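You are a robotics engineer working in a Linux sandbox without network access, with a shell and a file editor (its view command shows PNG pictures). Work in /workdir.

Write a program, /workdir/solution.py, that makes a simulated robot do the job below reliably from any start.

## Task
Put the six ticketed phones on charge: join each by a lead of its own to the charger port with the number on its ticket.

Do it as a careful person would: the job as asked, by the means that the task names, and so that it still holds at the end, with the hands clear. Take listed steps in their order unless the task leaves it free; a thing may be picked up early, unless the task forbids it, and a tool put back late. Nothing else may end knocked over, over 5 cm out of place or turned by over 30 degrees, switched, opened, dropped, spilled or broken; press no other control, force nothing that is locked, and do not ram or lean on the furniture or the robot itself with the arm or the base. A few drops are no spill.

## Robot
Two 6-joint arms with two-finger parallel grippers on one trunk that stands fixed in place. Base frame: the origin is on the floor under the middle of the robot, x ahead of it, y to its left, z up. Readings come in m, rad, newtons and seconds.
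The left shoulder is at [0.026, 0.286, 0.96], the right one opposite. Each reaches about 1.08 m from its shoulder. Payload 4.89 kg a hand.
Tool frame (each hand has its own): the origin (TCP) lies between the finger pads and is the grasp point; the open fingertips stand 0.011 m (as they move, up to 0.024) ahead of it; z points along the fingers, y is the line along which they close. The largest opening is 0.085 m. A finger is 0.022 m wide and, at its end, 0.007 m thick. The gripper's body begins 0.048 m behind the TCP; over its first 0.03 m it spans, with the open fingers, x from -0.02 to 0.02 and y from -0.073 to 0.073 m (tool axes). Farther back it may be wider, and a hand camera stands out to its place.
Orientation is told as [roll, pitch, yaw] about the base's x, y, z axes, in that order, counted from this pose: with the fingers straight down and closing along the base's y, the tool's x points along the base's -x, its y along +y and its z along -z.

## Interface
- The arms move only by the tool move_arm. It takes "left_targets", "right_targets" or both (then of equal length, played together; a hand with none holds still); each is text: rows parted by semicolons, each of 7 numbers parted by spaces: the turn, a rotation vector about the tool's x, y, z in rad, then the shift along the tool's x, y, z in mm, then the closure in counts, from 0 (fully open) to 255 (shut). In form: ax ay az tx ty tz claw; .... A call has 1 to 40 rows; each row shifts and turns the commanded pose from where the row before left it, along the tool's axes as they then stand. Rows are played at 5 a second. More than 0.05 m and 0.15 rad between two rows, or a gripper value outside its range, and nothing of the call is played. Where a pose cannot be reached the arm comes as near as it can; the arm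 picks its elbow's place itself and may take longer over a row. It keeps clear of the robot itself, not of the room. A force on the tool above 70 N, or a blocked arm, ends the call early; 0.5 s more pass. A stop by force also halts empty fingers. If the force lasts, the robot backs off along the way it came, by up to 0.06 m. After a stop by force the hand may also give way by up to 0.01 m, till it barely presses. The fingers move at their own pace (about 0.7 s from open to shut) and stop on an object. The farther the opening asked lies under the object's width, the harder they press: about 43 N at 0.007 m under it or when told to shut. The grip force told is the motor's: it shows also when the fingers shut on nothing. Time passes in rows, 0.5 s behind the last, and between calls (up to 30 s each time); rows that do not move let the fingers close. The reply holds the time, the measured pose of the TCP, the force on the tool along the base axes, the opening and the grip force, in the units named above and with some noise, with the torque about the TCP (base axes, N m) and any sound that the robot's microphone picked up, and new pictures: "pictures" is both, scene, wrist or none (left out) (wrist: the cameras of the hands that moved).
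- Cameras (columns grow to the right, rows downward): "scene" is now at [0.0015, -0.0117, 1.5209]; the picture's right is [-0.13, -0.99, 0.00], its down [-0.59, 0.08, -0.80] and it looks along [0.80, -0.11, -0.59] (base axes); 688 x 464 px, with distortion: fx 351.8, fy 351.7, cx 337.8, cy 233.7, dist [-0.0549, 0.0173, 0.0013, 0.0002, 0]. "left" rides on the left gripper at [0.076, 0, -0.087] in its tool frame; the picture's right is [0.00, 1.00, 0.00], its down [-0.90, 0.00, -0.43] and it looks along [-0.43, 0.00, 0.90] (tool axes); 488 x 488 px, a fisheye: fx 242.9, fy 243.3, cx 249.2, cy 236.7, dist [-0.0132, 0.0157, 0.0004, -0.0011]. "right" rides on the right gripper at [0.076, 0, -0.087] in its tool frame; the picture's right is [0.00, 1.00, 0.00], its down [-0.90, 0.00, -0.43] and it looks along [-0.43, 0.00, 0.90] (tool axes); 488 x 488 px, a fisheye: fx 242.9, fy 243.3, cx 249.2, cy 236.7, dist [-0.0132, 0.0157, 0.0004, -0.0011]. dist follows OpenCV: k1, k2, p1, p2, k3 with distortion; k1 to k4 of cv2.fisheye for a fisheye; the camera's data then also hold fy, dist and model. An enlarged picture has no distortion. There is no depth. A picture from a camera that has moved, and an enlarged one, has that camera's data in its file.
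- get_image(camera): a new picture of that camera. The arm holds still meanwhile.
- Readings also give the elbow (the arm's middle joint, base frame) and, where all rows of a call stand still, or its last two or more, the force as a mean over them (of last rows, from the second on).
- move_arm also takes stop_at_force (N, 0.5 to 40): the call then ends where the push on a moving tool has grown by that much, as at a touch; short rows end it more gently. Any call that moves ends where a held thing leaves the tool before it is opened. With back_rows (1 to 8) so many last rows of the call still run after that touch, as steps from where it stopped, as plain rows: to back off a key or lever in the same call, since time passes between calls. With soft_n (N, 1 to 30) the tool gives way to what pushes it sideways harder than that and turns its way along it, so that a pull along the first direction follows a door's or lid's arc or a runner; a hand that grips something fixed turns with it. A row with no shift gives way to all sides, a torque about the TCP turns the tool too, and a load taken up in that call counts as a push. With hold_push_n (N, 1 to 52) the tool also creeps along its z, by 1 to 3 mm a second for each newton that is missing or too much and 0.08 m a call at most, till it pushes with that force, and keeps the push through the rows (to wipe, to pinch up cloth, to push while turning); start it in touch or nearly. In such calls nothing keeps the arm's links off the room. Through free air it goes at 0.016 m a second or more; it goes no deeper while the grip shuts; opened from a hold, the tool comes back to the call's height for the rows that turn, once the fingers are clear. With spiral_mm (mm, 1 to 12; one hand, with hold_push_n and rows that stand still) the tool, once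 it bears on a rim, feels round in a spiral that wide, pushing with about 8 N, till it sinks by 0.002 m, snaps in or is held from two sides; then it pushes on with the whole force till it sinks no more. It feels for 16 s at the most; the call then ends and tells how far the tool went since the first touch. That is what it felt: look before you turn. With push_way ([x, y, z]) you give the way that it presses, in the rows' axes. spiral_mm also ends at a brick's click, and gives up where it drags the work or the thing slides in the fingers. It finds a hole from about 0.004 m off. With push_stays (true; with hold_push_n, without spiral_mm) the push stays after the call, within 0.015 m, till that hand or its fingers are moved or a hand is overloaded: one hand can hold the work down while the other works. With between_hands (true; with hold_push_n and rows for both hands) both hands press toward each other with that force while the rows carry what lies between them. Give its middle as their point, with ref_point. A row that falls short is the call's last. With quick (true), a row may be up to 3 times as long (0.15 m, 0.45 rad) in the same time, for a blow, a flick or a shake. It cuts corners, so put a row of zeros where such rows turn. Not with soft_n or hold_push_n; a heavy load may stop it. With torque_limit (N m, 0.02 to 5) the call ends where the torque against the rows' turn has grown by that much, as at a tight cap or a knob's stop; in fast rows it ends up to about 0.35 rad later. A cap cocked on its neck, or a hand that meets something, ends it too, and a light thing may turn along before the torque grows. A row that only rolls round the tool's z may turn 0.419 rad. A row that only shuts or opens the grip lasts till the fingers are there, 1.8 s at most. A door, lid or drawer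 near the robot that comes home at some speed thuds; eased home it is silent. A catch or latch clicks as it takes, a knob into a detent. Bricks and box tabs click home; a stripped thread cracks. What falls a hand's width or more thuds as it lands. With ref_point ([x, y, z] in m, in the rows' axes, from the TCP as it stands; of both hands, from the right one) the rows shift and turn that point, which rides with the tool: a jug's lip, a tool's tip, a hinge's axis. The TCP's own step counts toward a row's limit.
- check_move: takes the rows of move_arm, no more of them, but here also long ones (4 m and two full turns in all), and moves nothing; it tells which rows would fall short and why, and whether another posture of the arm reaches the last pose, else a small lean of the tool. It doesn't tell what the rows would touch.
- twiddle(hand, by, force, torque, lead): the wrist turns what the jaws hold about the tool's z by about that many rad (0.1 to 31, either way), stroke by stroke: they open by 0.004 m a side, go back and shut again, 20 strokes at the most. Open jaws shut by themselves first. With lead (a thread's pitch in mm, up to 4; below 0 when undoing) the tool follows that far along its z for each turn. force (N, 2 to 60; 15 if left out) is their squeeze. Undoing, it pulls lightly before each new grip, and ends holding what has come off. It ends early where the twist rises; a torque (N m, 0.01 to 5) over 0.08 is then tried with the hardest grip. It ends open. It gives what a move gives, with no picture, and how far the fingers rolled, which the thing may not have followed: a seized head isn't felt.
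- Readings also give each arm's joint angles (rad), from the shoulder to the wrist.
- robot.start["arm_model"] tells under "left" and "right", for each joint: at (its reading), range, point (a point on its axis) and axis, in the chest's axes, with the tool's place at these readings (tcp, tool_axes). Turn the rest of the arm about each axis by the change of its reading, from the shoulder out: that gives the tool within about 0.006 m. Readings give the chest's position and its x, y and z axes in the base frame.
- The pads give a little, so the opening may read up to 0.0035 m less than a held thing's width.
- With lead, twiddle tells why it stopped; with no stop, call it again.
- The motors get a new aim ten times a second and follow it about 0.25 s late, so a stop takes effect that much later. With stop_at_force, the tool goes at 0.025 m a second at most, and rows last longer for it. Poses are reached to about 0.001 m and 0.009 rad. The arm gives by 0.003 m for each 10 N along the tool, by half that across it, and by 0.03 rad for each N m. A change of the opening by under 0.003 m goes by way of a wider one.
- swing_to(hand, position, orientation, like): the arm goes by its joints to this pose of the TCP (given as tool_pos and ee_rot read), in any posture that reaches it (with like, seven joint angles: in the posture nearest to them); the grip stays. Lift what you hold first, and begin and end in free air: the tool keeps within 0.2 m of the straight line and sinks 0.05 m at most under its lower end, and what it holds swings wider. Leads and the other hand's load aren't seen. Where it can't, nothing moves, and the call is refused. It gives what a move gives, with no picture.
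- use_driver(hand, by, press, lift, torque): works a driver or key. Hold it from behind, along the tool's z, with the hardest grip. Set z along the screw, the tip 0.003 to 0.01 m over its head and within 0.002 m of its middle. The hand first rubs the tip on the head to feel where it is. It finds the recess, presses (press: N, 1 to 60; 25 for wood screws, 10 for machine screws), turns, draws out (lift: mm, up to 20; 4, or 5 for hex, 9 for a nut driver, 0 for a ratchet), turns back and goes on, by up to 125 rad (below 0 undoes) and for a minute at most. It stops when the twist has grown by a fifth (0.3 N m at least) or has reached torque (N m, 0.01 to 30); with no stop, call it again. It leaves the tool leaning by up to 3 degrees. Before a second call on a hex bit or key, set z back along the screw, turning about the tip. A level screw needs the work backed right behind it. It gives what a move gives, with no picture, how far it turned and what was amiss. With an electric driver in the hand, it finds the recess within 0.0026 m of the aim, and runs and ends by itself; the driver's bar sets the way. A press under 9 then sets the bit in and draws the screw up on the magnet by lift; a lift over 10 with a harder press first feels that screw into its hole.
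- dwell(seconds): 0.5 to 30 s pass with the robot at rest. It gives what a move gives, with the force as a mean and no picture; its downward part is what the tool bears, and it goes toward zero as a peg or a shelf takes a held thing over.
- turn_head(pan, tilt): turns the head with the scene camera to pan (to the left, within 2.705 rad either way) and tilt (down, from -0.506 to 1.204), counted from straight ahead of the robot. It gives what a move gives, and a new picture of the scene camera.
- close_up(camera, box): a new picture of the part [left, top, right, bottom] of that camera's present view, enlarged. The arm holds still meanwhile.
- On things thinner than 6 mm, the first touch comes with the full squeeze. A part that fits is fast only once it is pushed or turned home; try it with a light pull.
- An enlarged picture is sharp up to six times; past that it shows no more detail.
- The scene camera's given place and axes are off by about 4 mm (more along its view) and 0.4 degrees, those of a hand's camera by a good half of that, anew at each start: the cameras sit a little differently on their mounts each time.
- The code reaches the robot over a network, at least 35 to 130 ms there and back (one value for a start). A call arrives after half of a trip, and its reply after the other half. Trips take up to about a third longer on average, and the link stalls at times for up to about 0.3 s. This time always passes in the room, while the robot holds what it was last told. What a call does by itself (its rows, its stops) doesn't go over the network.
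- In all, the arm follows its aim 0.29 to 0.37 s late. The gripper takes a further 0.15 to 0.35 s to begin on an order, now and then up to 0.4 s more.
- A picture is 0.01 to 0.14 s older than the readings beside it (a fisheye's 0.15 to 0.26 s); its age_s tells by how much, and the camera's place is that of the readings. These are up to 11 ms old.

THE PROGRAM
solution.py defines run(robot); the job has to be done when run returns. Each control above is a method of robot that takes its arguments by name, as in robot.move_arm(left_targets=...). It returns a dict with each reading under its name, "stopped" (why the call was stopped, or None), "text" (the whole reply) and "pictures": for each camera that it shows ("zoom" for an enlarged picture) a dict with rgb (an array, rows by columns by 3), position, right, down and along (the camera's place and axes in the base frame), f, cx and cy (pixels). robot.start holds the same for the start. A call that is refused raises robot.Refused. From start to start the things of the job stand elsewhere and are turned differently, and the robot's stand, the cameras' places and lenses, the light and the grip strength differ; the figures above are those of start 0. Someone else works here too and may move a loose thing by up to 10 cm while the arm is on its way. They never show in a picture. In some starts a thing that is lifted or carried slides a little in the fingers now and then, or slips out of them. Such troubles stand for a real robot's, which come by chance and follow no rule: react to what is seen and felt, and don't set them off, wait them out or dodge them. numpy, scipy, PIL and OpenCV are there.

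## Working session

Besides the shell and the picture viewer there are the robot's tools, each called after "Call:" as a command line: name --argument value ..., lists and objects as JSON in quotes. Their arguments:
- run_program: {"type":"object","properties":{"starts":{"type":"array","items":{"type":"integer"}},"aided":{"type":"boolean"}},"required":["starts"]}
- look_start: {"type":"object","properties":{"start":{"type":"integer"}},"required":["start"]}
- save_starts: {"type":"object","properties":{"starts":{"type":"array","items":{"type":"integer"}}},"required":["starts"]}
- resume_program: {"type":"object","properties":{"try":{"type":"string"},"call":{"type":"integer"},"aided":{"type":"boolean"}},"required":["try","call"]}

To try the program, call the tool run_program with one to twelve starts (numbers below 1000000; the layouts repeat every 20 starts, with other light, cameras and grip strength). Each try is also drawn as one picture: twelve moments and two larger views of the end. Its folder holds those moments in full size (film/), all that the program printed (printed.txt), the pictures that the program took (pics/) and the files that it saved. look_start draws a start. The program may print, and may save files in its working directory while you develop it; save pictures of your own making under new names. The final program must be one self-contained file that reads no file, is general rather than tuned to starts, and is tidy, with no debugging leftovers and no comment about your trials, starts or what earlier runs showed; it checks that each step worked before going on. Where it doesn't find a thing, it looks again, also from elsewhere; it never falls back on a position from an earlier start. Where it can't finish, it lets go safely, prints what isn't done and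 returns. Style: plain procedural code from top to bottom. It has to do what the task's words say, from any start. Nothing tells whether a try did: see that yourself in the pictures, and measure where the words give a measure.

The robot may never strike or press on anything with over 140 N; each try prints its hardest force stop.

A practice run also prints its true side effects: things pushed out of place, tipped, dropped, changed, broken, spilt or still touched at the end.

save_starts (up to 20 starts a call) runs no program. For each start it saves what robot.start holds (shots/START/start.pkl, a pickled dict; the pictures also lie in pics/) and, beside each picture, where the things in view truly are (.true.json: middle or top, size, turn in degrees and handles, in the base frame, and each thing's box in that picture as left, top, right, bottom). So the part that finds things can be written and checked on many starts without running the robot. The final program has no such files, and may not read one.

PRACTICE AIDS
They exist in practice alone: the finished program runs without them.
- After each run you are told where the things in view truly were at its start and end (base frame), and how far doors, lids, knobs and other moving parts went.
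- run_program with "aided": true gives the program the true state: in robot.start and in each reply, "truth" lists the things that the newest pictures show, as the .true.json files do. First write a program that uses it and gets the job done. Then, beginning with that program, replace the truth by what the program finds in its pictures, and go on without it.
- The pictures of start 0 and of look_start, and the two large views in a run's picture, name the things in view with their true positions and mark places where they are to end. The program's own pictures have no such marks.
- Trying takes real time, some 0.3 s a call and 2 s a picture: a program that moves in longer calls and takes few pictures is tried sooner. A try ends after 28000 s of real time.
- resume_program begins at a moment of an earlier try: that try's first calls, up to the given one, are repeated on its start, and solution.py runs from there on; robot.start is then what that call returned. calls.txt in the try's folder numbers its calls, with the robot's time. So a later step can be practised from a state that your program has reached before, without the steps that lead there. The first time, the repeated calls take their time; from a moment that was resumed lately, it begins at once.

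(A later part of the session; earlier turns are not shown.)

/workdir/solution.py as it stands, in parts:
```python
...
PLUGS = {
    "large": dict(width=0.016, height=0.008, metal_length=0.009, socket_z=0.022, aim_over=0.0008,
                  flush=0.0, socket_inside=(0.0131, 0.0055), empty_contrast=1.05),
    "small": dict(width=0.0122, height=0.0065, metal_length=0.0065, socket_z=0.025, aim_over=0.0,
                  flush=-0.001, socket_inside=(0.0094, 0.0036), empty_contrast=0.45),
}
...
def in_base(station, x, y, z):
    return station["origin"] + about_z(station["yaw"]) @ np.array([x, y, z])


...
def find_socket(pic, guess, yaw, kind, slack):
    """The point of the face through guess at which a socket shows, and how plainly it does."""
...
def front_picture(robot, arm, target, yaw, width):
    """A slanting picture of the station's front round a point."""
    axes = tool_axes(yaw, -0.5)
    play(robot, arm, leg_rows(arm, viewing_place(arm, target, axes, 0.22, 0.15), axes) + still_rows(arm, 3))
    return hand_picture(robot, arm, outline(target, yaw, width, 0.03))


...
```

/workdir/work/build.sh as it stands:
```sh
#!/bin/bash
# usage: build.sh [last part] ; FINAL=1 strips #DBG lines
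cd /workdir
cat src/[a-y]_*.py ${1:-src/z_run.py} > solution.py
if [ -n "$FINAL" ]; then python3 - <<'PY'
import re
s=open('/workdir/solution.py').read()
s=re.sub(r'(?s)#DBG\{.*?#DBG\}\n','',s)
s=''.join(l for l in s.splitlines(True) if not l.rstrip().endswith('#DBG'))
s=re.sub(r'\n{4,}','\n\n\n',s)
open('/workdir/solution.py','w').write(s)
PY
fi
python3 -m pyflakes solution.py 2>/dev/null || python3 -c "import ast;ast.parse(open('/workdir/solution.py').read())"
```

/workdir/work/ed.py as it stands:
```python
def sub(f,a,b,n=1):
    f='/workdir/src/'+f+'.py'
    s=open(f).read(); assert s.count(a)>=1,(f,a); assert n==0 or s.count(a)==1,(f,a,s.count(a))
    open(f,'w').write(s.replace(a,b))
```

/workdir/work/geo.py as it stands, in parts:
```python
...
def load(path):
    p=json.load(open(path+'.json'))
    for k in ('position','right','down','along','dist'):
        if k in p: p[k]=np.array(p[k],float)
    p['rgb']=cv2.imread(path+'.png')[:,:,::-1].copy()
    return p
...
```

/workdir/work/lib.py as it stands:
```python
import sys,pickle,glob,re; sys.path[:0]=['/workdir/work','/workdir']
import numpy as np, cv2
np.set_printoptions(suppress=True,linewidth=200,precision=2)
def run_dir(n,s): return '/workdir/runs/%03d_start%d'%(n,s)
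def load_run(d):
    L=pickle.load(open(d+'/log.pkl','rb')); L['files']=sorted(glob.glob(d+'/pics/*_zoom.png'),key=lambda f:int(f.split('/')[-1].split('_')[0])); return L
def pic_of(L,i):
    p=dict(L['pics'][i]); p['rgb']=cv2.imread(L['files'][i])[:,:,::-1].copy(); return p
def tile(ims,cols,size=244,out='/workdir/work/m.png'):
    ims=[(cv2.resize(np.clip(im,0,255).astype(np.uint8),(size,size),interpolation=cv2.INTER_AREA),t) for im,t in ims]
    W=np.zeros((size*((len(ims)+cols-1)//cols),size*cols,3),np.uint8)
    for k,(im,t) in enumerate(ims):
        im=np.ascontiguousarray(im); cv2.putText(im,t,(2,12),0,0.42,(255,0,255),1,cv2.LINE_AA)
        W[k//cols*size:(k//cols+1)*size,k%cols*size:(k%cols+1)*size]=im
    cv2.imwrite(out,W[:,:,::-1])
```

View /workdir/work/m.png

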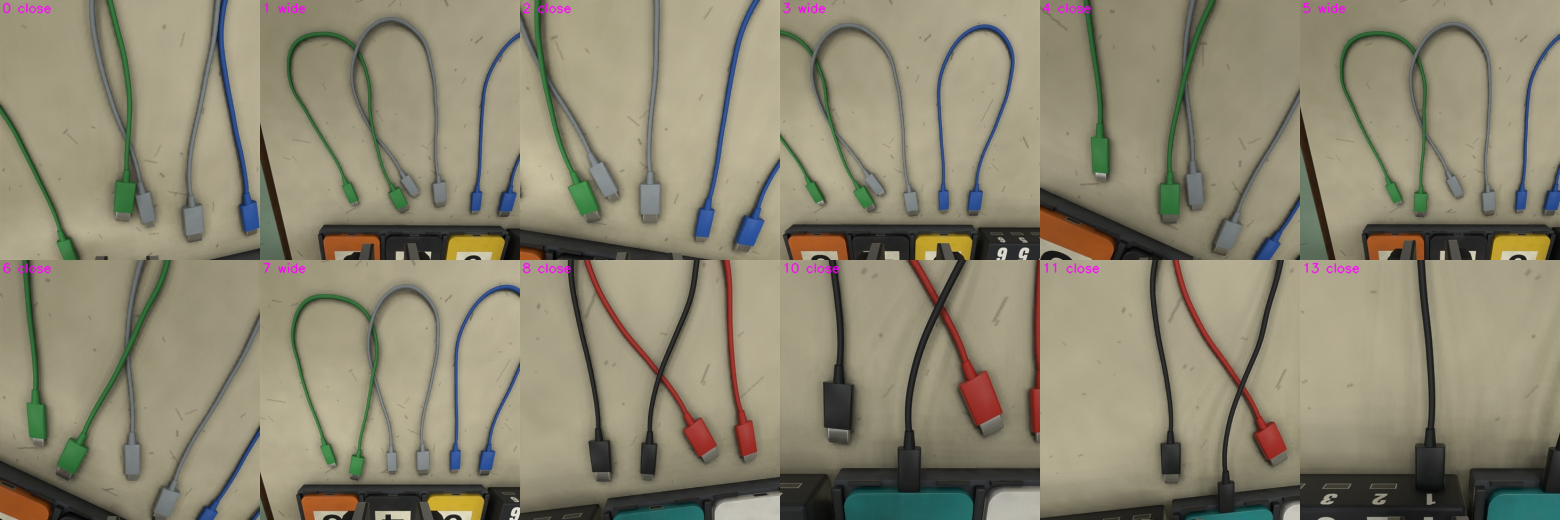

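```bash
cd /workdir; FINAL=1 work/build.sh; wc -l solution.py; grep -n "DBG\|note(\|event(\|COUNT\|PICS\|FAULT\|RNG\|PROBE\|open(" solution.py; awk 'length>120{print FILENAME": "FNR": "length}' solution.py; python3 - <<'E'
import ast,builtins,collections
src=open('/workdir/solution.py').read(); t=ast.parse(src)
top={}
for n in t.body:
    if isinstance(n,ast.FunctionDef): top[n.name]=n
    elif isinstance(n,ast.Assign):
        for x in ast.walk(n.targets[0]):
            if isinstance(x,ast.Name): top[x.id]=n
    elif isinstance(n,(ast.Import,ast.ImportFrom)):
        for a in n.names: top[a.asname or a.name]=n
loads=collections.Counter(x.id for x in ast.walk(t) if isinstance(x,ast.Name) and isinstance(x.ctx,ast.Load))
print('unused top',[k for k in top if not loads[k]])
for f in t.body:
    if not isinstance(f,ast.FunctionDef): continue
    st={x.id for x in ast.walk(f) if isinstance(x,ast.Name) and isinstance(x.ctx,ast.Store)}|{x.arg for x in ast.walk(f) if isinstance(x,ast.arg)}|{x.name for x in ast.walk(f) if isinstance(x,ast.FunctionDef) and x is not f}|{x.name for x in ast.walk(f) if isinstance(x,ast.ExceptHandler)}
    ld={x.id for x in ast.walk(f) if isinstance(x,ast.Name) and isinstance(x.ctx,ast.Load)}
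    und=[k for k in ld if k not in st and k not in top and not hasattr(builtins,k)]
    un=[k for k in st if k and k not in ld and k!='_']
    sh=[k for k in st if k in top]
    if und or un or sh: print(f.name,'undefined',und,'unused',un,'shadow',sh)
keys=collections.Counter(x.value for x in ast.walk(t) if isinstance(x,ast.Constant) and isinstance(x.value,str) and x.value.isidentifier())
kw=collections.Counter(x.arg for x in ast.walk(t) if isinstance(x,ast.keyword))
print('keys once',[k for k in keys if keys[k]+kw[k]==1]); print('kw never read',[k for k in kw if not keys[k]])
E
```

```text
1467 solution.py
unused top ['run']
keys once ['red', 'blue', 'green', 'fisheye', 'pop', 'zoom', '_opening', 'snap', '_tool_pos', '_grip_force', '_ee_rot', 'arm_model']
kw never read ['borderMode', 'key', 'interpolation', 'x_scale', 'borderValue', 'step', 'stop_at_force', None, 'fx', 'borderType', 'push_way', 'camera', 'box', 'pan', 'tilt', 'axis', 'count', 'seconds']
```

```bash
cd /workdir; grep -h "^socket" runs/01[0-9]_*/log.txt runs/020_*/log.txt | awk '{print $NF}' | sort -n | awk '{a[NR]=$1} END{print NR, a[1],a[2],a[3],a[5],a[10],a[20],a[int(NR/2)]}'; grep -h "^digits" runs/01[3-9]_*/log.txt runs/020_*/log.txt | python3 -c "
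import sys,re,numpy as np,collections
C=collections.Counter(); lo=[]
for l in sys.stdin:
    g=re.findall(r'\[([^\]]*)\]',l); C[g[0]]+=1
    s=np.array(g[1].split(),float); lo.append((g[0],np.sort(s)[0],np.sort(s)[1]))
print(C)
for k in C: print(k,np.percentile([x[1:] for x in lo if x[0]==k],[0,2,10,50],0).T.round(2))
"; grep -c "row score" runs/01[3-9]_*/log.txt runs/020_*/log.txt | grep -v ":1$"
```

```text
618 0.18 0.18 0.21 0.21 0.24 0.26 0.51
Counter({'2 3 1 6 4 5': 72, '1 2 3 4 5 6': 72})
2 3 1 6 4 5 [[0.89 0.9  0.91 0.92]
 [0.92 0.92 0.92 0.93]]
1 2 3 4 5 6 [[0.3  0.3  0.31 0.33]
 [0.53 0.54 0.56 0.58]]
runs/018_start152/log.txt:0
```

```bash
cd /workdir; python3 - <<'E'
import glob,re,numpy as np
V=[];O=[]
for f in sorted(glob.glob('runs/01[0-6]_*/log.txt')+glob.glob('runs/019_*/log.txt')+glob.glob('runs/020_*/log.txt')):
    L=[l for l in open(f) if l.startswith('socket')]
    if len(L)==6:
        V.append([float(l.split()[-1]) for l in L]); O.append([[float(x) for x in re.findall(r'\[([^\]]*)\]',l)[0].split()][:2] for l in L])
        if min(V[-1])<=.25: print(f[5:17],V[-1])
V=np.array(V);O=np.array(O); print(np.percentile(V,[0,10,50],0).round(2)); print(np.percentile(O[...,1],[0,5,50,95,100],0).round(2));print(np.percentile(O[...,0],[0,5,50,95,100],0).round(2))
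E
```

```text
011_start45/ [0.42, 0.42, 0.4, 0.36, 0.22, 0.29]
011_start58/ [0.61, 0.67, 0.6, 0.36, 0.21, 0.3]
012_start42/ [0.52, 0.55, 0.54, 0.39, 0.24, 0.31]
012_start47/ [0.51, 0.58, 0.53, 0.39, 0.23, 0.34]
013_start113 [0.38, 0.52, 0.39, 0.33, 0.21, 0.31]
014_start111 [0.33, 0.46, 0.34, 0.36, 0.18, 0.29]
019_start190 [0.74, 0.74, 0.71, 0.4, 0.22, 0.34]
019_start232 [0.25, 0.4, 0.27, 0.55, 0.46, 0.49]
019_start233 [0.6, 0.67, 0.63, 0.35, 0.21, 0.31]
019_start239 [0.6, 0.53, 0.51, 0.34, 0.23, 0.3]
019_start252 [0.33, 0.48, 0.35, 0.39, 0.24, 0.35]
019_start279 [0.37, 0.45, 0.36, 0.38, 0.25, 0.33]
020_start301 [0.44, 0.47, 0.42, 0.37, 0.25, 0.32]
020_start319 [0.68, 0.56, 0.62, 0.33, 0.18, 0.26]
[[0.25 0.36 0.26 0.33 0.18 0.26]
 [0.33 0.45 0.34 0.39 0.24 0.33]
 [0.51 0.56 0.5  0.52 0.42 0.49]]
[[-1.4  -0.92 -0.45 -0.46 -0.07  0.43]
 [-1.25 -0.73 -0.32 -0.29  0.    0.6 ]
 [-0.93 -0.49 -0.04  0.04  0.46  0.95]
 [-0.55 -0.23  0.32  0.31  0.76  1.28]
 [-0.45 -0.15  0.43  0.45  0.78  1.64]]
[[-2.35 -2.33 -2.4  -2.   -1.99 -1.88]
 [-1.44 -1.41 -1.34 -1.4  -1.37 -1.3 ]
 [-0.29 -0.26 -0.27 -0.19 -0.11 -0.21]
 [ 0.71  0.76  0.83  1.31  1.1   1.14]
 [ 1.38  1.44  1.42  1.8   1.7   1.66]]
```

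```bash
cd /workdir/work; python3 - <<'E'
from ed import sub
sub('d_station','''    """The sockets of one rack's phones: where they show, else where the rack's shape puts them."""
    yaw, height = station["yaw"], PLUGS["small"]["socket_z"]
    pic = front_picture(robot, arm, in_base(station, 0, phone_y[1], height), yaw, 0.2)
    sockets = []
    for y in phone_y:
        socket = in_base(station, 0, y, height)
        point, value = find_socket(pic, socket, yaw, "small", 0.004)
        if value > 0.25:
''','''    """The sockets of one rack's phones. One that shows faintly, also from the side, is taken to be in
    the middle of its phone's bay."""
    yaw, height = station["yaw"], PLUGS["small"]["socket_z"]
    rack = front_picture(robot, arm, in_base(station, 0, phone_y[1], height), yaw, 0.2)
    sockets = []
    for y in phone_y:
        socket, pic = in_base(station, 0, y, height), rack
        point, value = find_socket(pic, socket, yaw, "small", 0.004)
        if value <= 0.25:
            pic = front_picture(robot, arm, socket, yaw + np.copysign(0.25, y), 0.08)
            point, value = find_socket(pic, socket, yaw, "small", 0.004)
        if value > 0.25:
''')
sub('z_run','''                 uncovering=False, reviewed=False, failed=False) for''','''                 out=0, uncovering=False, reviewed=False, failed=False) for''')
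E
cd ..; FINAL=1 work/build.sh; awk 'length>120' solution.py; rm -rf work/src_024; cp -r src work/src_024; cp solution.py work/final_024.py; tail -30 solution.py
```

```text
            checked = False


def withdraw(job):
    """Put down whatever is still held and park the arm."""
    if job["hand"]:
        arm = job["arms"][job["hand"]]
        note_reply(arm, job["robot"].dwell(seconds=0.5))
        if holds(arm):
            put_down(job, arm, job["station"]["origin"][2] + FINGERTIP + 0.001)
    change_hand(job, None)


def run(robot):
    """Do the job, leave the hands clear, and tell what is not done."""
    ends = [dict(colour=colour, kind=kind, seen=None, seated=False, tried=[], drawn=[], moves=0, laid=0, offers=0,
                 out=0, uncovering=False, reviewed=False, failed=False) for colour in LEADS for kind in PLUGS]
    arms = {hand: new_arm(robot.start, hand) for hand in HANDS}
    job = dict(robot=robot, arms=arms, hand=None, station=None, picture=None, ends=ends)
    try:
        if set_up(job):
            charge_phones(job)
        else:
            print("The charger and the phones could not be found and measured.")
    except robot.Refused as refusal:
        print("A call was refused:", refusal)
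    withdraw(job)
    for end in ends:
        if not end["seated"] or end["out"] > 0.002:
            print("Not done: the %s plug of the %s lead is not home in its socket." % (end["kind"], end["colour"]))
```

Call:
run_program --starts '[340,342,343,346,347,349,351,354,356,358,345,353]'

```text
start 340: the program ran to its end; ended at 791 s after 482 calls; force stops 0; side effects: none; picture: runs/024_start340/film.png
truly, at the start (base frame, m): white charging lead middle [0.663, 0.22, 0.742]; large white plug middle [0.756, 0.17, 0.744], turned -102.0 degrees; small white plug middle [0.767, 0.229, 0.743], turned -102.0 degrees; red charging lead middle [0.643, 0.106, 0.742]; large red plug middle [0.737, 0.058, 0.744], turned -100.0 degrees; small red plug middle [0.747, 0.118, 0.743], turned -100.0 degrees; black charging lead middle [0.658, -0.017, 0.742]; large black plug middle [0.75, -0.07, 0.744], turned -104.0 degrees; small black plug middle [0.763, -0.011, 0.743], turned -104.0 degrees; blue charging lead middle [0.654, -0.146, 0.742]; large blue plug middle [0.755, -0.118, 0.744], turned -91.0 degrees; small blue plug middle [0.753, -0.178, 0.743], turned -91.0 degrees; grey charging lead middle [0.637, -0.292, 0.743]; large grey plug middle [0.727, -0.236, 0.744], turned -73.0 degrees; small grey plug middle [0.74, -0.295, 0.743], turned -74.0 degrees; green charging lead middle [0.62, -0.374, 0.742]
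truly, at the end (base frame, m): white charging lead middle [0.724, 0.08, 0.756]; large white plug middle [0.803, -0.046, 0.761], turned -89.0 degrees; small white plug middle [0.803, 0.207, 0.764], turned -90.0 degrees; red charging lead middle [0.712, 0.029, 0.752]; large red plug middle [0.803, -0.072, 0.761], turned -90.0 degrees; small red plug middle [0.803, 0.128, 0.764], turned -90.0 degrees; black charging lead middle [0.704, 0.017, 0.75]; large black plug middle [0.803, -0.02, 0.762], turned -90.0 degrees; small black plug middle [0.803, 0.048, 0.764], turned -90.0 degrees; blue charging lead middle [0.704, -0.187, 0.749]; large blue plug middle [0.803, -0.15, 0.761], turned -90.0 degrees; small blue plug middle [0.803, -0.219, 0.764], turned -90.0 degrees; grey charging lead middle [0.713, -0.199, 0.752]; large grey plug middle [0.803, -0.098, 0.761], turned -90.0 degrees; small grey plug middle [0.803, -0.298, 0.764], turned -90.0 degrees; green charging lead middle [0.724, -0.252, 0.755]

start 342: the program ran to its end; ended at 737 s after 429 calls; force stops 0; side effects: none; picture: runs/024_start342/film.png
truly, at the start (base frame, m): white charging lead middle [0.512, 0.383, 0.742]; large white plug middle [0.587, 0.308, 0.744], turned -118.0 degrees; small white plug middle [0.615, 0.362, 0.743], turned -118.0 degrees; red charging lead middle [0.51, 0.161, 0.743]; large red plug middle [0.615, 0.168, 0.744], turned -70.0 degrees; small red plug middle [0.593, 0.224, 0.743], turned -70.0 degrees; black charging lead middle [0.472, 0.124, 0.742]; large black plug middle [0.56, 0.065, 0.744], turned -107.0 degrees; small black plug middle [0.576, 0.122, 0.744], turned -107.0 degrees; blue charging lead middle [0.521, -0.025, 0.742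]; large blue plug middle [0.624, -0.01, 0.744], turned -97.0 degrees; small blue plug middle [0.616, -0.07, 0.743], turned -96.0 degrees; grey charging lead middle [0.449, -0.087, 0.743]; large grey plug middle [0.544, -0.042, 0.744], turned -86.0 degrees; small grey plug middle [0.552, -0.107, 0.743], turned -82.0 degrees; green charging lead middle [0.453, -0.3, 0.742]
truly, at the end (base frame, m): white charging lead middle [0.575, 0.182, 0.754]; large white plug middle [0.653, 0.054, 0.762], turned -90.0 degrees; small white plug middle [0.653, 0.308, 0.764], turned -90.0 degrees; red charging lead middle [0.566, 0.137, 0.752]; large red plug middle [0.653, 0.028, 0.762], turned -90.0 degrees; small red plug middle [0.653, 0.228, 0.764], turned -90.0 degrees; black charging lead middle [0.571, 0.087, 0.752]; large black plug middle [0.653, 0.08, 0.762], turned -90.0 degrees; small black plug middle [0.653, 0.148, 0.764], turned -90.0 degrees; blue charging lead middle [0.554, -0.087, 0.75]; large blue plug middle [0.653, -0.05, 0.762], turned -90.0 degrees; small blue plug middle [0.653, -0.118, 0.764], turned -90.0 degrees; grey charging lead middle [0.563, -0.099, 0.752]; large grey plug middle [0.653, 0.002, 0.762], turned -90.0 degrees; small grey plug middle [0.653, -0.199, 0.764], turned -90.0 degrees; green charging lead middle [0.574, -0.152, 0.756]

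start 343: the program ran to its end; ended at 783 s after 463 calls; force stops 0; side effects: none; picture: runs/024_start343/film.png
truly, at the start (base frame, m): white charging lead middle [0.431, 0.37, 0.742]; large white plug middle [0.525, 0.322, 0.744], turned -101.0 degrees; small white plug middle [0.535, 0.381, 0.743], turned -101.0 degrees; red charging lead middle [0.444, 0.257, 0.742]; large red plug middle [0.531, 0.197, 0.744], turned -108.0 degrees; small red plug middle [0.548, 0.255, 0.743], turned -108.0 degrees; black charging lead middle [0.501, 0.154, 0.742]; large black plug middle [0.59, 0.099, 0.744], turned -107.0 degrees; small black plug middle [0.606, 0.157, 0.743], turned -107.0 degrees; blue charging lead middle [0.518, 0.021, 0.742]; large blue plug middle [0.62, 0.049, 0.744], turned -91.0 degrees; small blue plug middle [0.617, -0.011, 0.743], turned -91.0 degrees; grey charging lead middle [0.462, -0.108, 0.742]; large grey plug middle [0.562, -0.075, 0.744], turned -88.0 degrees; small grey plug middle [0.562, -0.135, 0.743], turned -88.0 degrees; green charging lead middle [0.492, -0.245, 0.742]
truly, at the end (base frame, m): white charging lead middle [0.574, 0.231, 0.756]; large white plug middle [0.653, 0.104, 0.762], turned -90.0 degrees; small white plug middle [0.653, 0.357, 0.764], turned -90.0 degrees; red charging lead middle [0.563, 0.179, 0.753]; large red plug middle [0.653, 0.078, 0.762], turned -90.0 degrees; small red plug middle [0.653, 0.278, 0.764], turned -90.0 degrees; black charging lead middle [0.553, 0.164, 0.75]; large black plug middle [0.653, 0.13, 0.761], turned -90.0 degrees; small black plug middle [0.653, 0.198, 0.764], turned -90.0 degrees; blue charging lead middle [0.554, -0.037, 0.75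]; large blue plug middle [0.653, 0.0, 0.761], turned -90.0 degrees; small blue plug middle [0.653, -0.069, 0.764], turned -90.0 degrees; grey charging lead middle [0.563, -0.049, 0.752]; large grey plug middle [0.653, 0.052, 0.762], turned -90.0 degrees; small grey plug middle [0.653, -0.148, 0.764], turned -90.0 degrees; green charging lead middle [0.574, -0.102, 0.756]

start 346: the program ran to its end; ended at 1007 s after 571 calls; force stops 0; side effects: none; picture: runs/024_start346/film.png
truly, at the start (base frame, m): white charging lead middle [0.591, 0.117, 0.742]; large white plug middle [0.691, 0.084, 0.744], turned -91.0 degrees; small white plug middle [0.691, 0.144, 0.743], turned -91.0 degrees; red charging lead middle [0.596, 0.013, 0.742]; large red plug middle [0.692, -0.032, 0.744], turned -98.0 degrees; small red plug middle [0.699, 0.028, 0.743], turned -98.0 degrees; black charging lead middle [0.669, 0.063, 0.745]; large black plug middle [0.765, 0.023, 0.744], turned -97.0 degrees; small black plug middle [0.771, 0.082, 0.743], turned -97.0 degrees; blue charging lead middle [0.606, -0.167, 0.742]; large blue plug middle [0.694, -0.112, 0.744], turned -68.0 degrees; small blue plug middle [0.711, -0.166, 0.743], turned -77.0 degrees; grey charging lead middle [0.673, -0.253, 0.742]; large grey plug middle [0.77, -0.21, 0.744], turned -78.0 degrees; small grey plug middle [0.774, -0.269, 0.743], turned -83.0 degrees; green charging lead middle [0.646, -0.337, 0.742]
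truly, at the end (base frame, m): white charging lead middle [0.725, 0.083, 0.754]; large white plug middle [0.803, -0.045, 0.763], turned -91.0 degrees; small white plug middle [0.803, 0.208, 0.764], turned -90.0 degrees; red charging lead middle [0.703, 0.017, 0.75]; large red plug middle [0.803, -0.019, 0.762], turned -90.0 degrees; small red plug middle [0.803, 0.048, 0.764], turned -90.0 degrees; black charging lead middle [0.713, 0.027, 0.754]; large black plug middle [0.803, -0.072, 0.762], turned -90.0 degrees; small black plug middle [0.803, 0.128, 0.764], turned -90.0 degrees; blue charging lead middle [0.704, -0.187, 0.75]; large blue plug middle [0.803, -0.149, 0.762], turned -90.0 degrees; small blue plug middle [0.803, -0.218, 0.764], turned -90.0 degrees; grey charging lead middle [0.713, -0.198, 0.752]; large grey plug middle [0.803, -0.097, 0.762], turned -90.0 degrees; small grey plug middle [0.803, -0.298, 0.764], turned -90.0 degrees; green charging lead middle [0.724, -0.251, 0.756]

start 347: the program ran to its end; ended at 787 s after 444 calls; force stops 0; side effects: none; picture: runs/024_start347/film.png
truly, at the start (base frame, m): white charging lead middle [0.616, 0.412, 0.742]; large white plug middle [0.712, 0.368, 0.744], turned -98.0 degrees; small white plug middle [0.719, 0.428, 0.743], turned -98.0 degrees; red charging lead middle [0.589, 0.217, 0.742]; large red plug middle [0.692, 0.19, 0.744], turned -90.0 degrees; small red plug middle [0.688, 0.249, 0.743], turned -88.0 degrees; black charging lead middle [0.563, 0.156, 0.743]; large black plug middle [0.645, 0.084, 0.744], turned -122.0 degrees; small black plug middle [0.663, 0.141, 0.743], turned -115.0 degrees; blue charging lead middle [0.588, 0.001, 0.742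]; large blue plug middle [0.689, 0.031, 0.744], turned -90.0 degrees; small blue plug middle [0.687, -0.029, 0.743], turned -90.0 degrees; grey charging lead middle [0.56, -0.139, 0.742]; large grey plug middle [0.646, -0.079, 0.744], turned -72.0 degrees; small grey plug middle [0.664, -0.136, 0.743], turned -72.0 degrees; green charging lead middle [0.617, -0.255, 0.742]
truly, at the end (base frame, m): white charging lead middle [0.674, 0.232, 0.756]; large white plug middle [0.753, 0.104, 0.762], turned -90.0 degrees; small white plug middle [0.753, 0.358, 0.764], turned -90.0 degrees; red charging lead middle [0.663, 0.179, 0.753]; large red plug middle [0.753, 0.078, 0.762], turned -90.0 degrees; small red plug middle [0.753, 0.278, 0.764], turned -90.0 degrees; black charging lead middle [0.654, 0.167, 0.75]; large black plug middle [0.753, 0.13, 0.762], turned -90.0 degrees; small black plug middle [0.753, 0.198, 0.764], turned -90.0 degrees; blue charging lead middle [0.654, -0.037, 0.749]; large blue plug middle [0.753, 0.0, 0.761], turned -90.0 degrees; small blue plug middle [0.753, -0.068, 0.764], turned -90.0 degrees; grey charging lead middle [0.663, -0.048, 0.752]; large grey plug middle [0.753, 0.052, 0.761], turned -90.0 degrees; small grey plug middle [0.753, -0.148, 0.764], turned -90.0 degrees; green charging lead middle [0.674, -0.102, 0.756]

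start 349: the program ran to its end; ended at 796 s after 423 calls; force stops 0; side effects: none; picture: runs/024_start349/film.png
truly, at the start (base frame, m): white charging lead middle [0.486, 0.343, 0.743]; large white plug middle [0.546, 0.254, 0.745], turned -129.0 degrees; small white plug middle [0.584, 0.307, 0.743], turned -127.0 degrees; red charging lead middle [0.51, 0.246, 0.742]; large red plug middle [0.605, 0.2, 0.744], turned -100.0 degrees; small red plug middle [0.614, 0.259, 0.743], turned -102.0 degrees; black charging lead middle [0.513, 0.072, 0.743]; large black plug middle [0.621, 0.037, 0.744], turned -91.0 degrees; small black plug middle [0.606, 0.102, 0.743], turned -97.0 degrees; blue charging lead middle [0.454, 0.068, 0.742]; large blue plug middle [0.559, 0.069, 0.744], turned -102.0 degrees; small blue plug middle [0.542, 0.012, 0.743], turned -105.0 degrees; grey charging lead middle [0.417, -0.094, 0.741]; large grey plug middle [0.517, -0.06, 0.744], turned -87.0 degrees; small grey plug middle [0.518, -0.12, 0.743], turned -87.0 degrees; green charging lead middle [0.467, -0.277, 0.742]
truly, at the end (base frame, m): white charging lead middle [0.575, 0.181, 0.755]; large white plug middle [0.653, 0.054, 0.762], turned -90.0 degrees; small white plug middle [0.653, 0.308, 0.764], turned -90.0 degrees; red charging lead middle [0.563, 0.129, 0.752]; large red plug middle [0.653, 0.028, 0.762], turned -90.0 degrees; small red plug middle [0.653, 0.228, 0.764], turned -90.0 degrees; black charging lead middle [0.571, 0.072, 0.751]; large black plug middle [0.653, 0.08, 0.762], turned -90.0 degrees; small black plug middle [0.653, 0.148, 0.764], turned -90.0 degrees; blue charging lead middle [0.565, -0.05, 0.751];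 large blue plug middle [0.653, -0.05, 0.762], turned -90.0 degrees; small blue plug middle [0.653, -0.118, 0.764], turned -90.0 degrees; grey charging lead middle [0.563, -0.098, 0.751]; large grey plug middle [0.653, 0.002, 0.762], turned -90.0 degrees; small grey plug middle [0.653, -0.198, 0.764], turned -90.0 degrees; green charging lead middle [0.574, -0.151, 0.754]

start 351: the program ran to its end; ended at 714 s after 416 calls; force stops 0; side effects: none; picture: runs/024_start351/film.png
truly, at the start (base frame, m): white charging lead middle [0.43, 0.31, 0.742]; large white plug middle [0.534, 0.292, 0.744], turned -84.0 degrees; small white plug middle [0.526, 0.351, 0.743], turned -84.0 degrees; red charging lead middle [0.482, 0.206, 0.742]; large red plug middle [0.587, 0.191, 0.744], turned -82.0 degrees; small red plug middle [0.577, 0.25, 0.743], turned -82.0 degrees; black charging lead middle [0.484, 0.102, 0.742]; large black plug middle [0.585, 0.071, 0.744], turned -91.0 degrees; small black plug middle [0.585, 0.131, 0.743], turned -91.0 degrees; blue charging lead middle [0.475, -0.018, 0.743]; large blue plug middle [0.57, 0.028, 0.744], turned -82.0 degrees; small blue plug middle [0.578, -0.032, 0.743], turned -82.0 degrees; grey charging lead middle [0.45, -0.076, 0.743]; large grey plug middle [0.555, -0.08, 0.745], turned -109.0 degrees; small grey plug middle [0.535, -0.137, 0.743], turned -109.0 degrees; green charging lead middle [0.507, -0.233, 0.742]
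truly, at the end (base frame, m): white charging lead middle [0.574, 0.231, 0.756]; large white plug middle [0.653, 0.104, 0.762], turned -90.0 degrees; small white plug middle [0.653, 0.358, 0.764], turned -90.0 degrees; red charging lead middle [0.563, 0.179, 0.753]; large red plug middle [0.653, 0.078, 0.762], turned -90.0 degrees; small red plug middle [0.653, 0.278, 0.764], turned -90.0 degrees; black charging lead middle [0.554, 0.167, 0.75]; large black plug middle [0.653, 0.13, 0.762], turned -90.0 degrees; small black plug middle [0.653, 0.199, 0.764], turned -90.0 degrees; blue charging lead middle [0.554, -0.031, 0.751]; large blue plug middle [0.653, 0.0, 0.762], turned -90.0 degrees; small blue plug middle [0.653, -0.068, 0.764], turned -90.0 degrees; grey charging lead middle [0.563, -0.049, 0.752]; large grey plug middle [0.653, 0.052, 0.762], turned -90.0 degrees; small grey plug middle [0.653, -0.148, 0.764], turned -90.0 degrees; green charging lead middle [0.574, -0.101, 0.755]

start 354: the program ran to its end; ended at 711 s after 408 calls; force stops 0; side effects: none; picture: runs/024_start354/film.png
truly, at the start (base frame, m): white charging lead middle [0.564, 0.236, 0.742]; large white plug middle [0.665, 0.266, 0.744], turned -57.0 degrees; small white plug middle [0.631, 0.316, 0.743], turned -57.0 degrees; red charging lead middle [0.547, 0.143, 0.743]; large red plug middle [0.653, 0.138, 0.744], turned -79.0 degrees; small red plug middle [0.636, 0.196, 0.743], turned -74.0 degrees; black charging lead middle [0.543, 0.071, 0.743]; large black plug middle [0.642, 0.025, 0.744], turned -100.0 degrees; small black plug middle [0.641, 0.085, 0.743], turned -102.0 degrees; blue charging lead middle [0.529, -0.06, 0.742];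 large blue plug middle [0.629, -0.029, 0.744], turned -90.0 degrees; small blue plug middle [0.629, -0.089, 0.743], turned -90.0 degrees; grey charging lead middle [0.514, -0.159, 0.742]; large grey plug middle [0.618, -0.138, 0.744], turned -95.0 degrees; small grey plug middle [0.611, -0.198, 0.743], turned -95.0 degrees; green charging lead middle [0.514, -0.313, 0.742]
truly, at the end (base frame, m): white charging lead middle [0.625, 0.181, 0.755]; large white plug middle [0.703, 0.054, 0.762], turned -90.0 degrees; small white plug middle [0.703, 0.308, 0.764], turned -90.0 degrees; red charging lead middle [0.613, 0.129, 0.752]; large red plug middle [0.703, 0.028, 0.762], turned -89.0 degrees; small red plug middle [0.703, 0.228, 0.764], turned -90.0 degrees; black charging lead middle [0.603, 0.112, 0.75]; large black plug middle [0.703, 0.08, 0.762], turned -90.0 degrees; small black plug middle [0.703, 0.148, 0.764], turned -90.0 degrees; blue charging lead middle [0.604, -0.086, 0.75]; large blue plug middle [0.703, -0.05, 0.762], turned -90.0 degrees; small blue plug middle [0.703, -0.118, 0.764], turned -90.0 degrees; grey charging lead middle [0.613, -0.099, 0.753]; large grey plug middle [0.703, 0.002, 0.762], turned -90.0 degrees; small grey plug middle [0.703, -0.198, 0.764], turned -90.0 degrees; green charging lead middle [0.624, -0.151, 0.756]

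start 356: the program ran to its end; ended at 745 s after 459 calls; force stops 0; side effects: none; picture: runs/024_start356/film.png
truly, at the start (base frame, m): white charging lead middle [0.494, 0.285, 0.742]; large white plug middle [0.556, 0.2, 0.744], turned -127.0 degrees; small white plug middle [0.592, 0.248, 0.743], turned -127.0 degrees; red charging lead middle [0.51, 0.148, 0.742]; large red plug middle [0.591, 0.08, 0.744], turned -114.0 degrees; small red plug middle [0.614, 0.135, 0.743], turned -114.0 degrees; black charging lead middle [0.49, -0.053, 0.742]; large black plug middle [0.594, -0.073, 0.744], turned -84.0 degrees; small black plug middle [0.587, -0.014, 0.743], turned -84.0 degrees; blue charging lead middle [0.521, -0.166, 0.743]; large blue plug middle [0.619, -0.127, 0.744], turned -83.0 degrees; small blue plug middle [0.623, -0.187, 0.743], turned -84.0 degrees; grey charging lead middle [0.454, -0.212, 0.742]; large grey plug middle [0.558, -0.226, 0.745], turned -115.0 degrees; small grey plug middle [0.533, -0.281, 0.743], turned -115.0 degrees; green charging lead middle [0.502, -0.347, 0.742]
truly, at the end (base frame, m): white charging lead middle [0.574, 0.081, 0.756]; large white plug middle [0.653, -0.046, 0.762], turned -90.0 degrees; small white plug middle [0.653, 0.208, 0.764], turned -90.0 degrees; red charging lead middle [0.563, 0.029, 0.752]; large red plug middle [0.653, -0.072, 0.761], turned -90.0 degrees; small red plug middle [0.653, 0.128, 0.764], turned -90.0 degrees; black charging lead middle [0.554, 0.017, 0.75]; large black plug middle [0.653, -0.02, 0.762], turned -90.0 degrees; small black plug middle [0.653, 0.048, 0.764], turned -90.0 degrees; blue charging lead middle [0.554, -0.181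, 0.751]; large blue plug middle [0.653, -0.15, 0.762], turned -90.0 degrees; small blue plug middle [0.653, -0.218, 0.764], turned -90.0 degrees; grey charging lead middle [0.563, -0.198, 0.752]; large grey plug middle [0.653, -0.098, 0.762], turned -90.0 degrees; small grey plug middle [0.653, -0.297, 0.764], turned -90.0 degrees; green charging lead middle [0.574, -0.251, 0.756]

start 358: the program ran to its end; ended at 746 s after 439 calls; force stops 0; side effects: none; picture: runs/024_start358/film.png
truly, at the start (base frame, m): white charging lead middle [0.524, 0.374, 0.742]; large white plug middle [0.597, 0.299, 0.744], turned -119.0 degrees; small white plug middle [0.625, 0.352, 0.743], turned -119.0 degrees; red charging lead middle [0.488, 0.193, 0.742]; large red plug middle [0.592, 0.176, 0.744], turned -82.0 degrees; small red plug middle [0.583, 0.235, 0.743], turned -82.0 degrees; black charging lead middle [0.477, 0.091, 0.742]; large black plug middle [0.582, 0.077, 0.744], turned -81.0 degrees; small black plug middle [0.571, 0.136, 0.743], turned -81.0 degrees; blue charging lead middle [0.49, -0.058, 0.743]; large blue plug middle [0.577, -0.012, 0.744], turned -70.0 degrees; small blue plug middle [0.597, -0.069, 0.743], turned -70.0 degrees; grey charging lead middle [0.402, -0.04, 0.74]; large grey plug middle [0.506, -0.056, 0.744], turned -115.0 degrees; small grey plug middle [0.48, -0.11, 0.743], turned -115.0 degrees; green charging lead middle [0.425, -0.19, 0.742]
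truly, at the end (base frame, m): white charging lead middle [0.574, 0.181, 0.756]; large white plug middle [0.653, 0.054, 0.762], turned -90.0 degrees; small white plug middle [0.653, 0.308, 0.764], turned -90.0 degrees; red charging lead middle [0.562, 0.128, 0.753]; large red plug middle [0.653, 0.028, 0.762], turned -90.0 degrees; small red plug middle [0.653, 0.227, 0.764], turned -90.0 degrees; black charging lead middle [0.554, 0.117, 0.75]; large black plug middle [0.653, 0.08, 0.762], turned -90.0 degrees; small black plug middle [0.653, 0.148, 0.764], turned -90.0 degrees; blue charging lead middle [0.557, -0.066, 0.751]; large blue plug middle [0.653, -0.05, 0.762], turned -90.0 degrees; small blue plug middle [0.653, -0.118, 0.764], turned -90.0 degrees; grey charging lead middle [0.563, -0.099, 0.752]; large grey plug middle [0.653, 0.002, 0.762], turned -91.0 degrees; small grey plug middle [0.653, -0.198, 0.764], turned -90.0 degrees; green charging lead middle [0.574, -0.151, 0.755]

start 345: the program ran to its end; ended at 912 s after 501 calls; force stops 0; side effects: none; picture: runs/024_start345/film.png
truly, at the start (base frame, m): white charging lead middle [0.554, 0.099, 0.742]; large white plug middle [0.659, 0.111, 0.744], turned -67.0 degrees; small white plug middle [0.635, 0.165, 0.743], turned -67.0 degrees; red charging lead middle [0.5, -0.02, 0.742]; large red plug middle [0.605, -0.003, 0.744], turned -64.0 degrees; small red plug middle [0.577, 0.05, 0.743], turned -64.0 degrees; black charging lead middle [0.518, -0.102, 0.742]; large black plug middle [0.622, -0.113, 0.744], turned -80.0 degrees; small black plug middle [0.611, -0.054, 0.743], turned -79.0 degrees; blue charging lead middle [0.544, -0.214, 0.742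]; large blue plug middle [0.631, -0.159, 0.744], turned -70.0 degrees; small blue plug middle [0.651, -0.216, 0.743], turned -70.0 degrees; grey charging lead middle [0.48, -0.299, 0.742]; large grey plug middle [0.576, -0.255, 0.744], turned -82.0 degrees; small grey plug middle [0.583, -0.314, 0.743], turned -82.0 degrees; green charging lead middle [0.473, -0.454, 0.742]
truly, at the end (base frame, m): white charging lead middle [0.625, 0.032, 0.756]; large white plug middle [0.703, -0.096, 0.762], turned -90.0 degrees; small white plug middle [0.703, 0.158, 0.764], turned -90.0 degrees; red charging lead middle [0.613, -0.021, 0.753]; large red plug middle [0.703, -0.121, 0.762], turned -90.0 degrees; small red plug middle [0.703, 0.078, 0.764], turned -90.0 degrees; black charging lead middle [0.603, -0.037, 0.75]; large black plug middle [0.703, -0.069, 0.762], turned -90.0 degrees; small black plug middle [0.703, -0.002, 0.764], turned -90.0 degrees; blue charging lead middle [0.604, -0.229, 0.75]; large blue plug middle [0.703, -0.2, 0.762], turned -90.0 degrees; small blue plug middle [0.703, -0.267, 0.764], turned -90.0 degrees; grey charging lead middle [0.613, -0.25, 0.753]; large grey plug middle [0.703, -0.147, 0.762], turned -90.0 degrees; small grey plug middle [0.703, -0.347, 0.764], turned -90.0 degrees; green charging lead middle [0.624, -0.301, 0.755]

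start 353: the program ran to its end; ended at 821 s after 442 calls; force stops 0; side effects: none; picture: runs/024_start353/film.png
truly, at the start (base frame, m): white charging lead middle [0.605, 0.264, 0.742]; large white plug middle [0.704, 0.265, 0.744], turned -70.0 degrees; small white plug middle [0.697, 0.326, 0.743], turned -65.0 degrees; red charging lead middle [0.605, 0.171, 0.742]; large red plug middle [0.71, 0.14, 0.744], turned -94.0 degrees; small red plug middle [0.701, 0.196, 0.743], turned -90.0 degrees; black charging lead middle [0.654, 0.024, 0.743]; large black plug middle [0.759, 0.039, 0.744], turned -65.0 degrees; small black plug middle [0.733, 0.092, 0.743], turned -62.0 degrees; blue charging lead middle [0.632, -0.04, 0.743]; large blue plug middle [0.728, -0.011, 0.745], turned -93.0 degrees; small blue plug middle [0.737, -0.069, 0.743], turned -90.0 degrees; grey charging lead middle [0.567, -0.099, 0.741]; large grey plug middle [0.66, -0.048, 0.744], turned -79.0 degrees; small grey plug middle [0.671, -0.107, 0.743], turned -78.0 degrees; green charging lead middle [0.672, -0.269, 0.742]
truly, at the end (base frame, m): white charging lead middle [0.725, 0.181, 0.754]; large white plug middle [0.803, 0.054, 0.762], turned -90.0 degrees; small white plug middle [0.803, 0.308, 0.764], turned -90.0 degrees; red charging lead middle [0.713, 0.129, 0.751]; large red plug middle [0.803, 0.028, 0.762], turned -90.0 degrees; small red plug middle [0.803, 0.228, 0.764], turned -90.0 degrees; black charging lead middle [0.737, 0.058, 0.752]; large black plug middle [0.803, 0.08, 0.762], turned -90.0 degrees; small black plug middle [0.803, 0.148, 0.764], turned -90.0 degrees; blue charging lead middle [0.71, -0.059, 0.75]; large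 blue plug middle [0.803, -0.05, 0.762], turned -90.0 degrees; small blue plug middle [0.803, -0.118, 0.764], turned -90.0 degrees; grey charging lead middle [0.713, -0.099, 0.751]; large grey plug middle [0.803, 0.002, 0.762], turned -90.0 degrees; small grey plug middle [0.803, -0.198, 0.764], turned -90.0 degrees; green charging lead middle [0.724, -0.151, 0.755]
```

```bash
cd /workdir/work; cat ../runs/024_*/printed.txt | head; ls ../runs/024_start340; cat > green.py <<'E'
# green.py RUN: the last pictures of each try that look at the green plugs' sockets
from lib import *
import json
ims=[]
for d in sorted(glob.glob('/workdir/runs/%03d_start*'%int(sys.argv[1]))):
    F=sorted(glob.glob(d+'/pics/*_zoom.png'),key=lambda f:int(f.split('/')[-1].split('_')[0]))[-12:]
    J=[json.load(open(f[:-4]+'.json')) for f in F]
    y=[j['position'][1] for j in J]; o=np.argsort(y)
    for k in (o[0],o[4]): ims.append((cv2.imread(F[k])[:,:,::-1],d[-3:]))
tile(ims,6,260)
E
python3 green.py 24
```

```text
calls.txt
film
film.png
pics
printed.txt
solution.py
```

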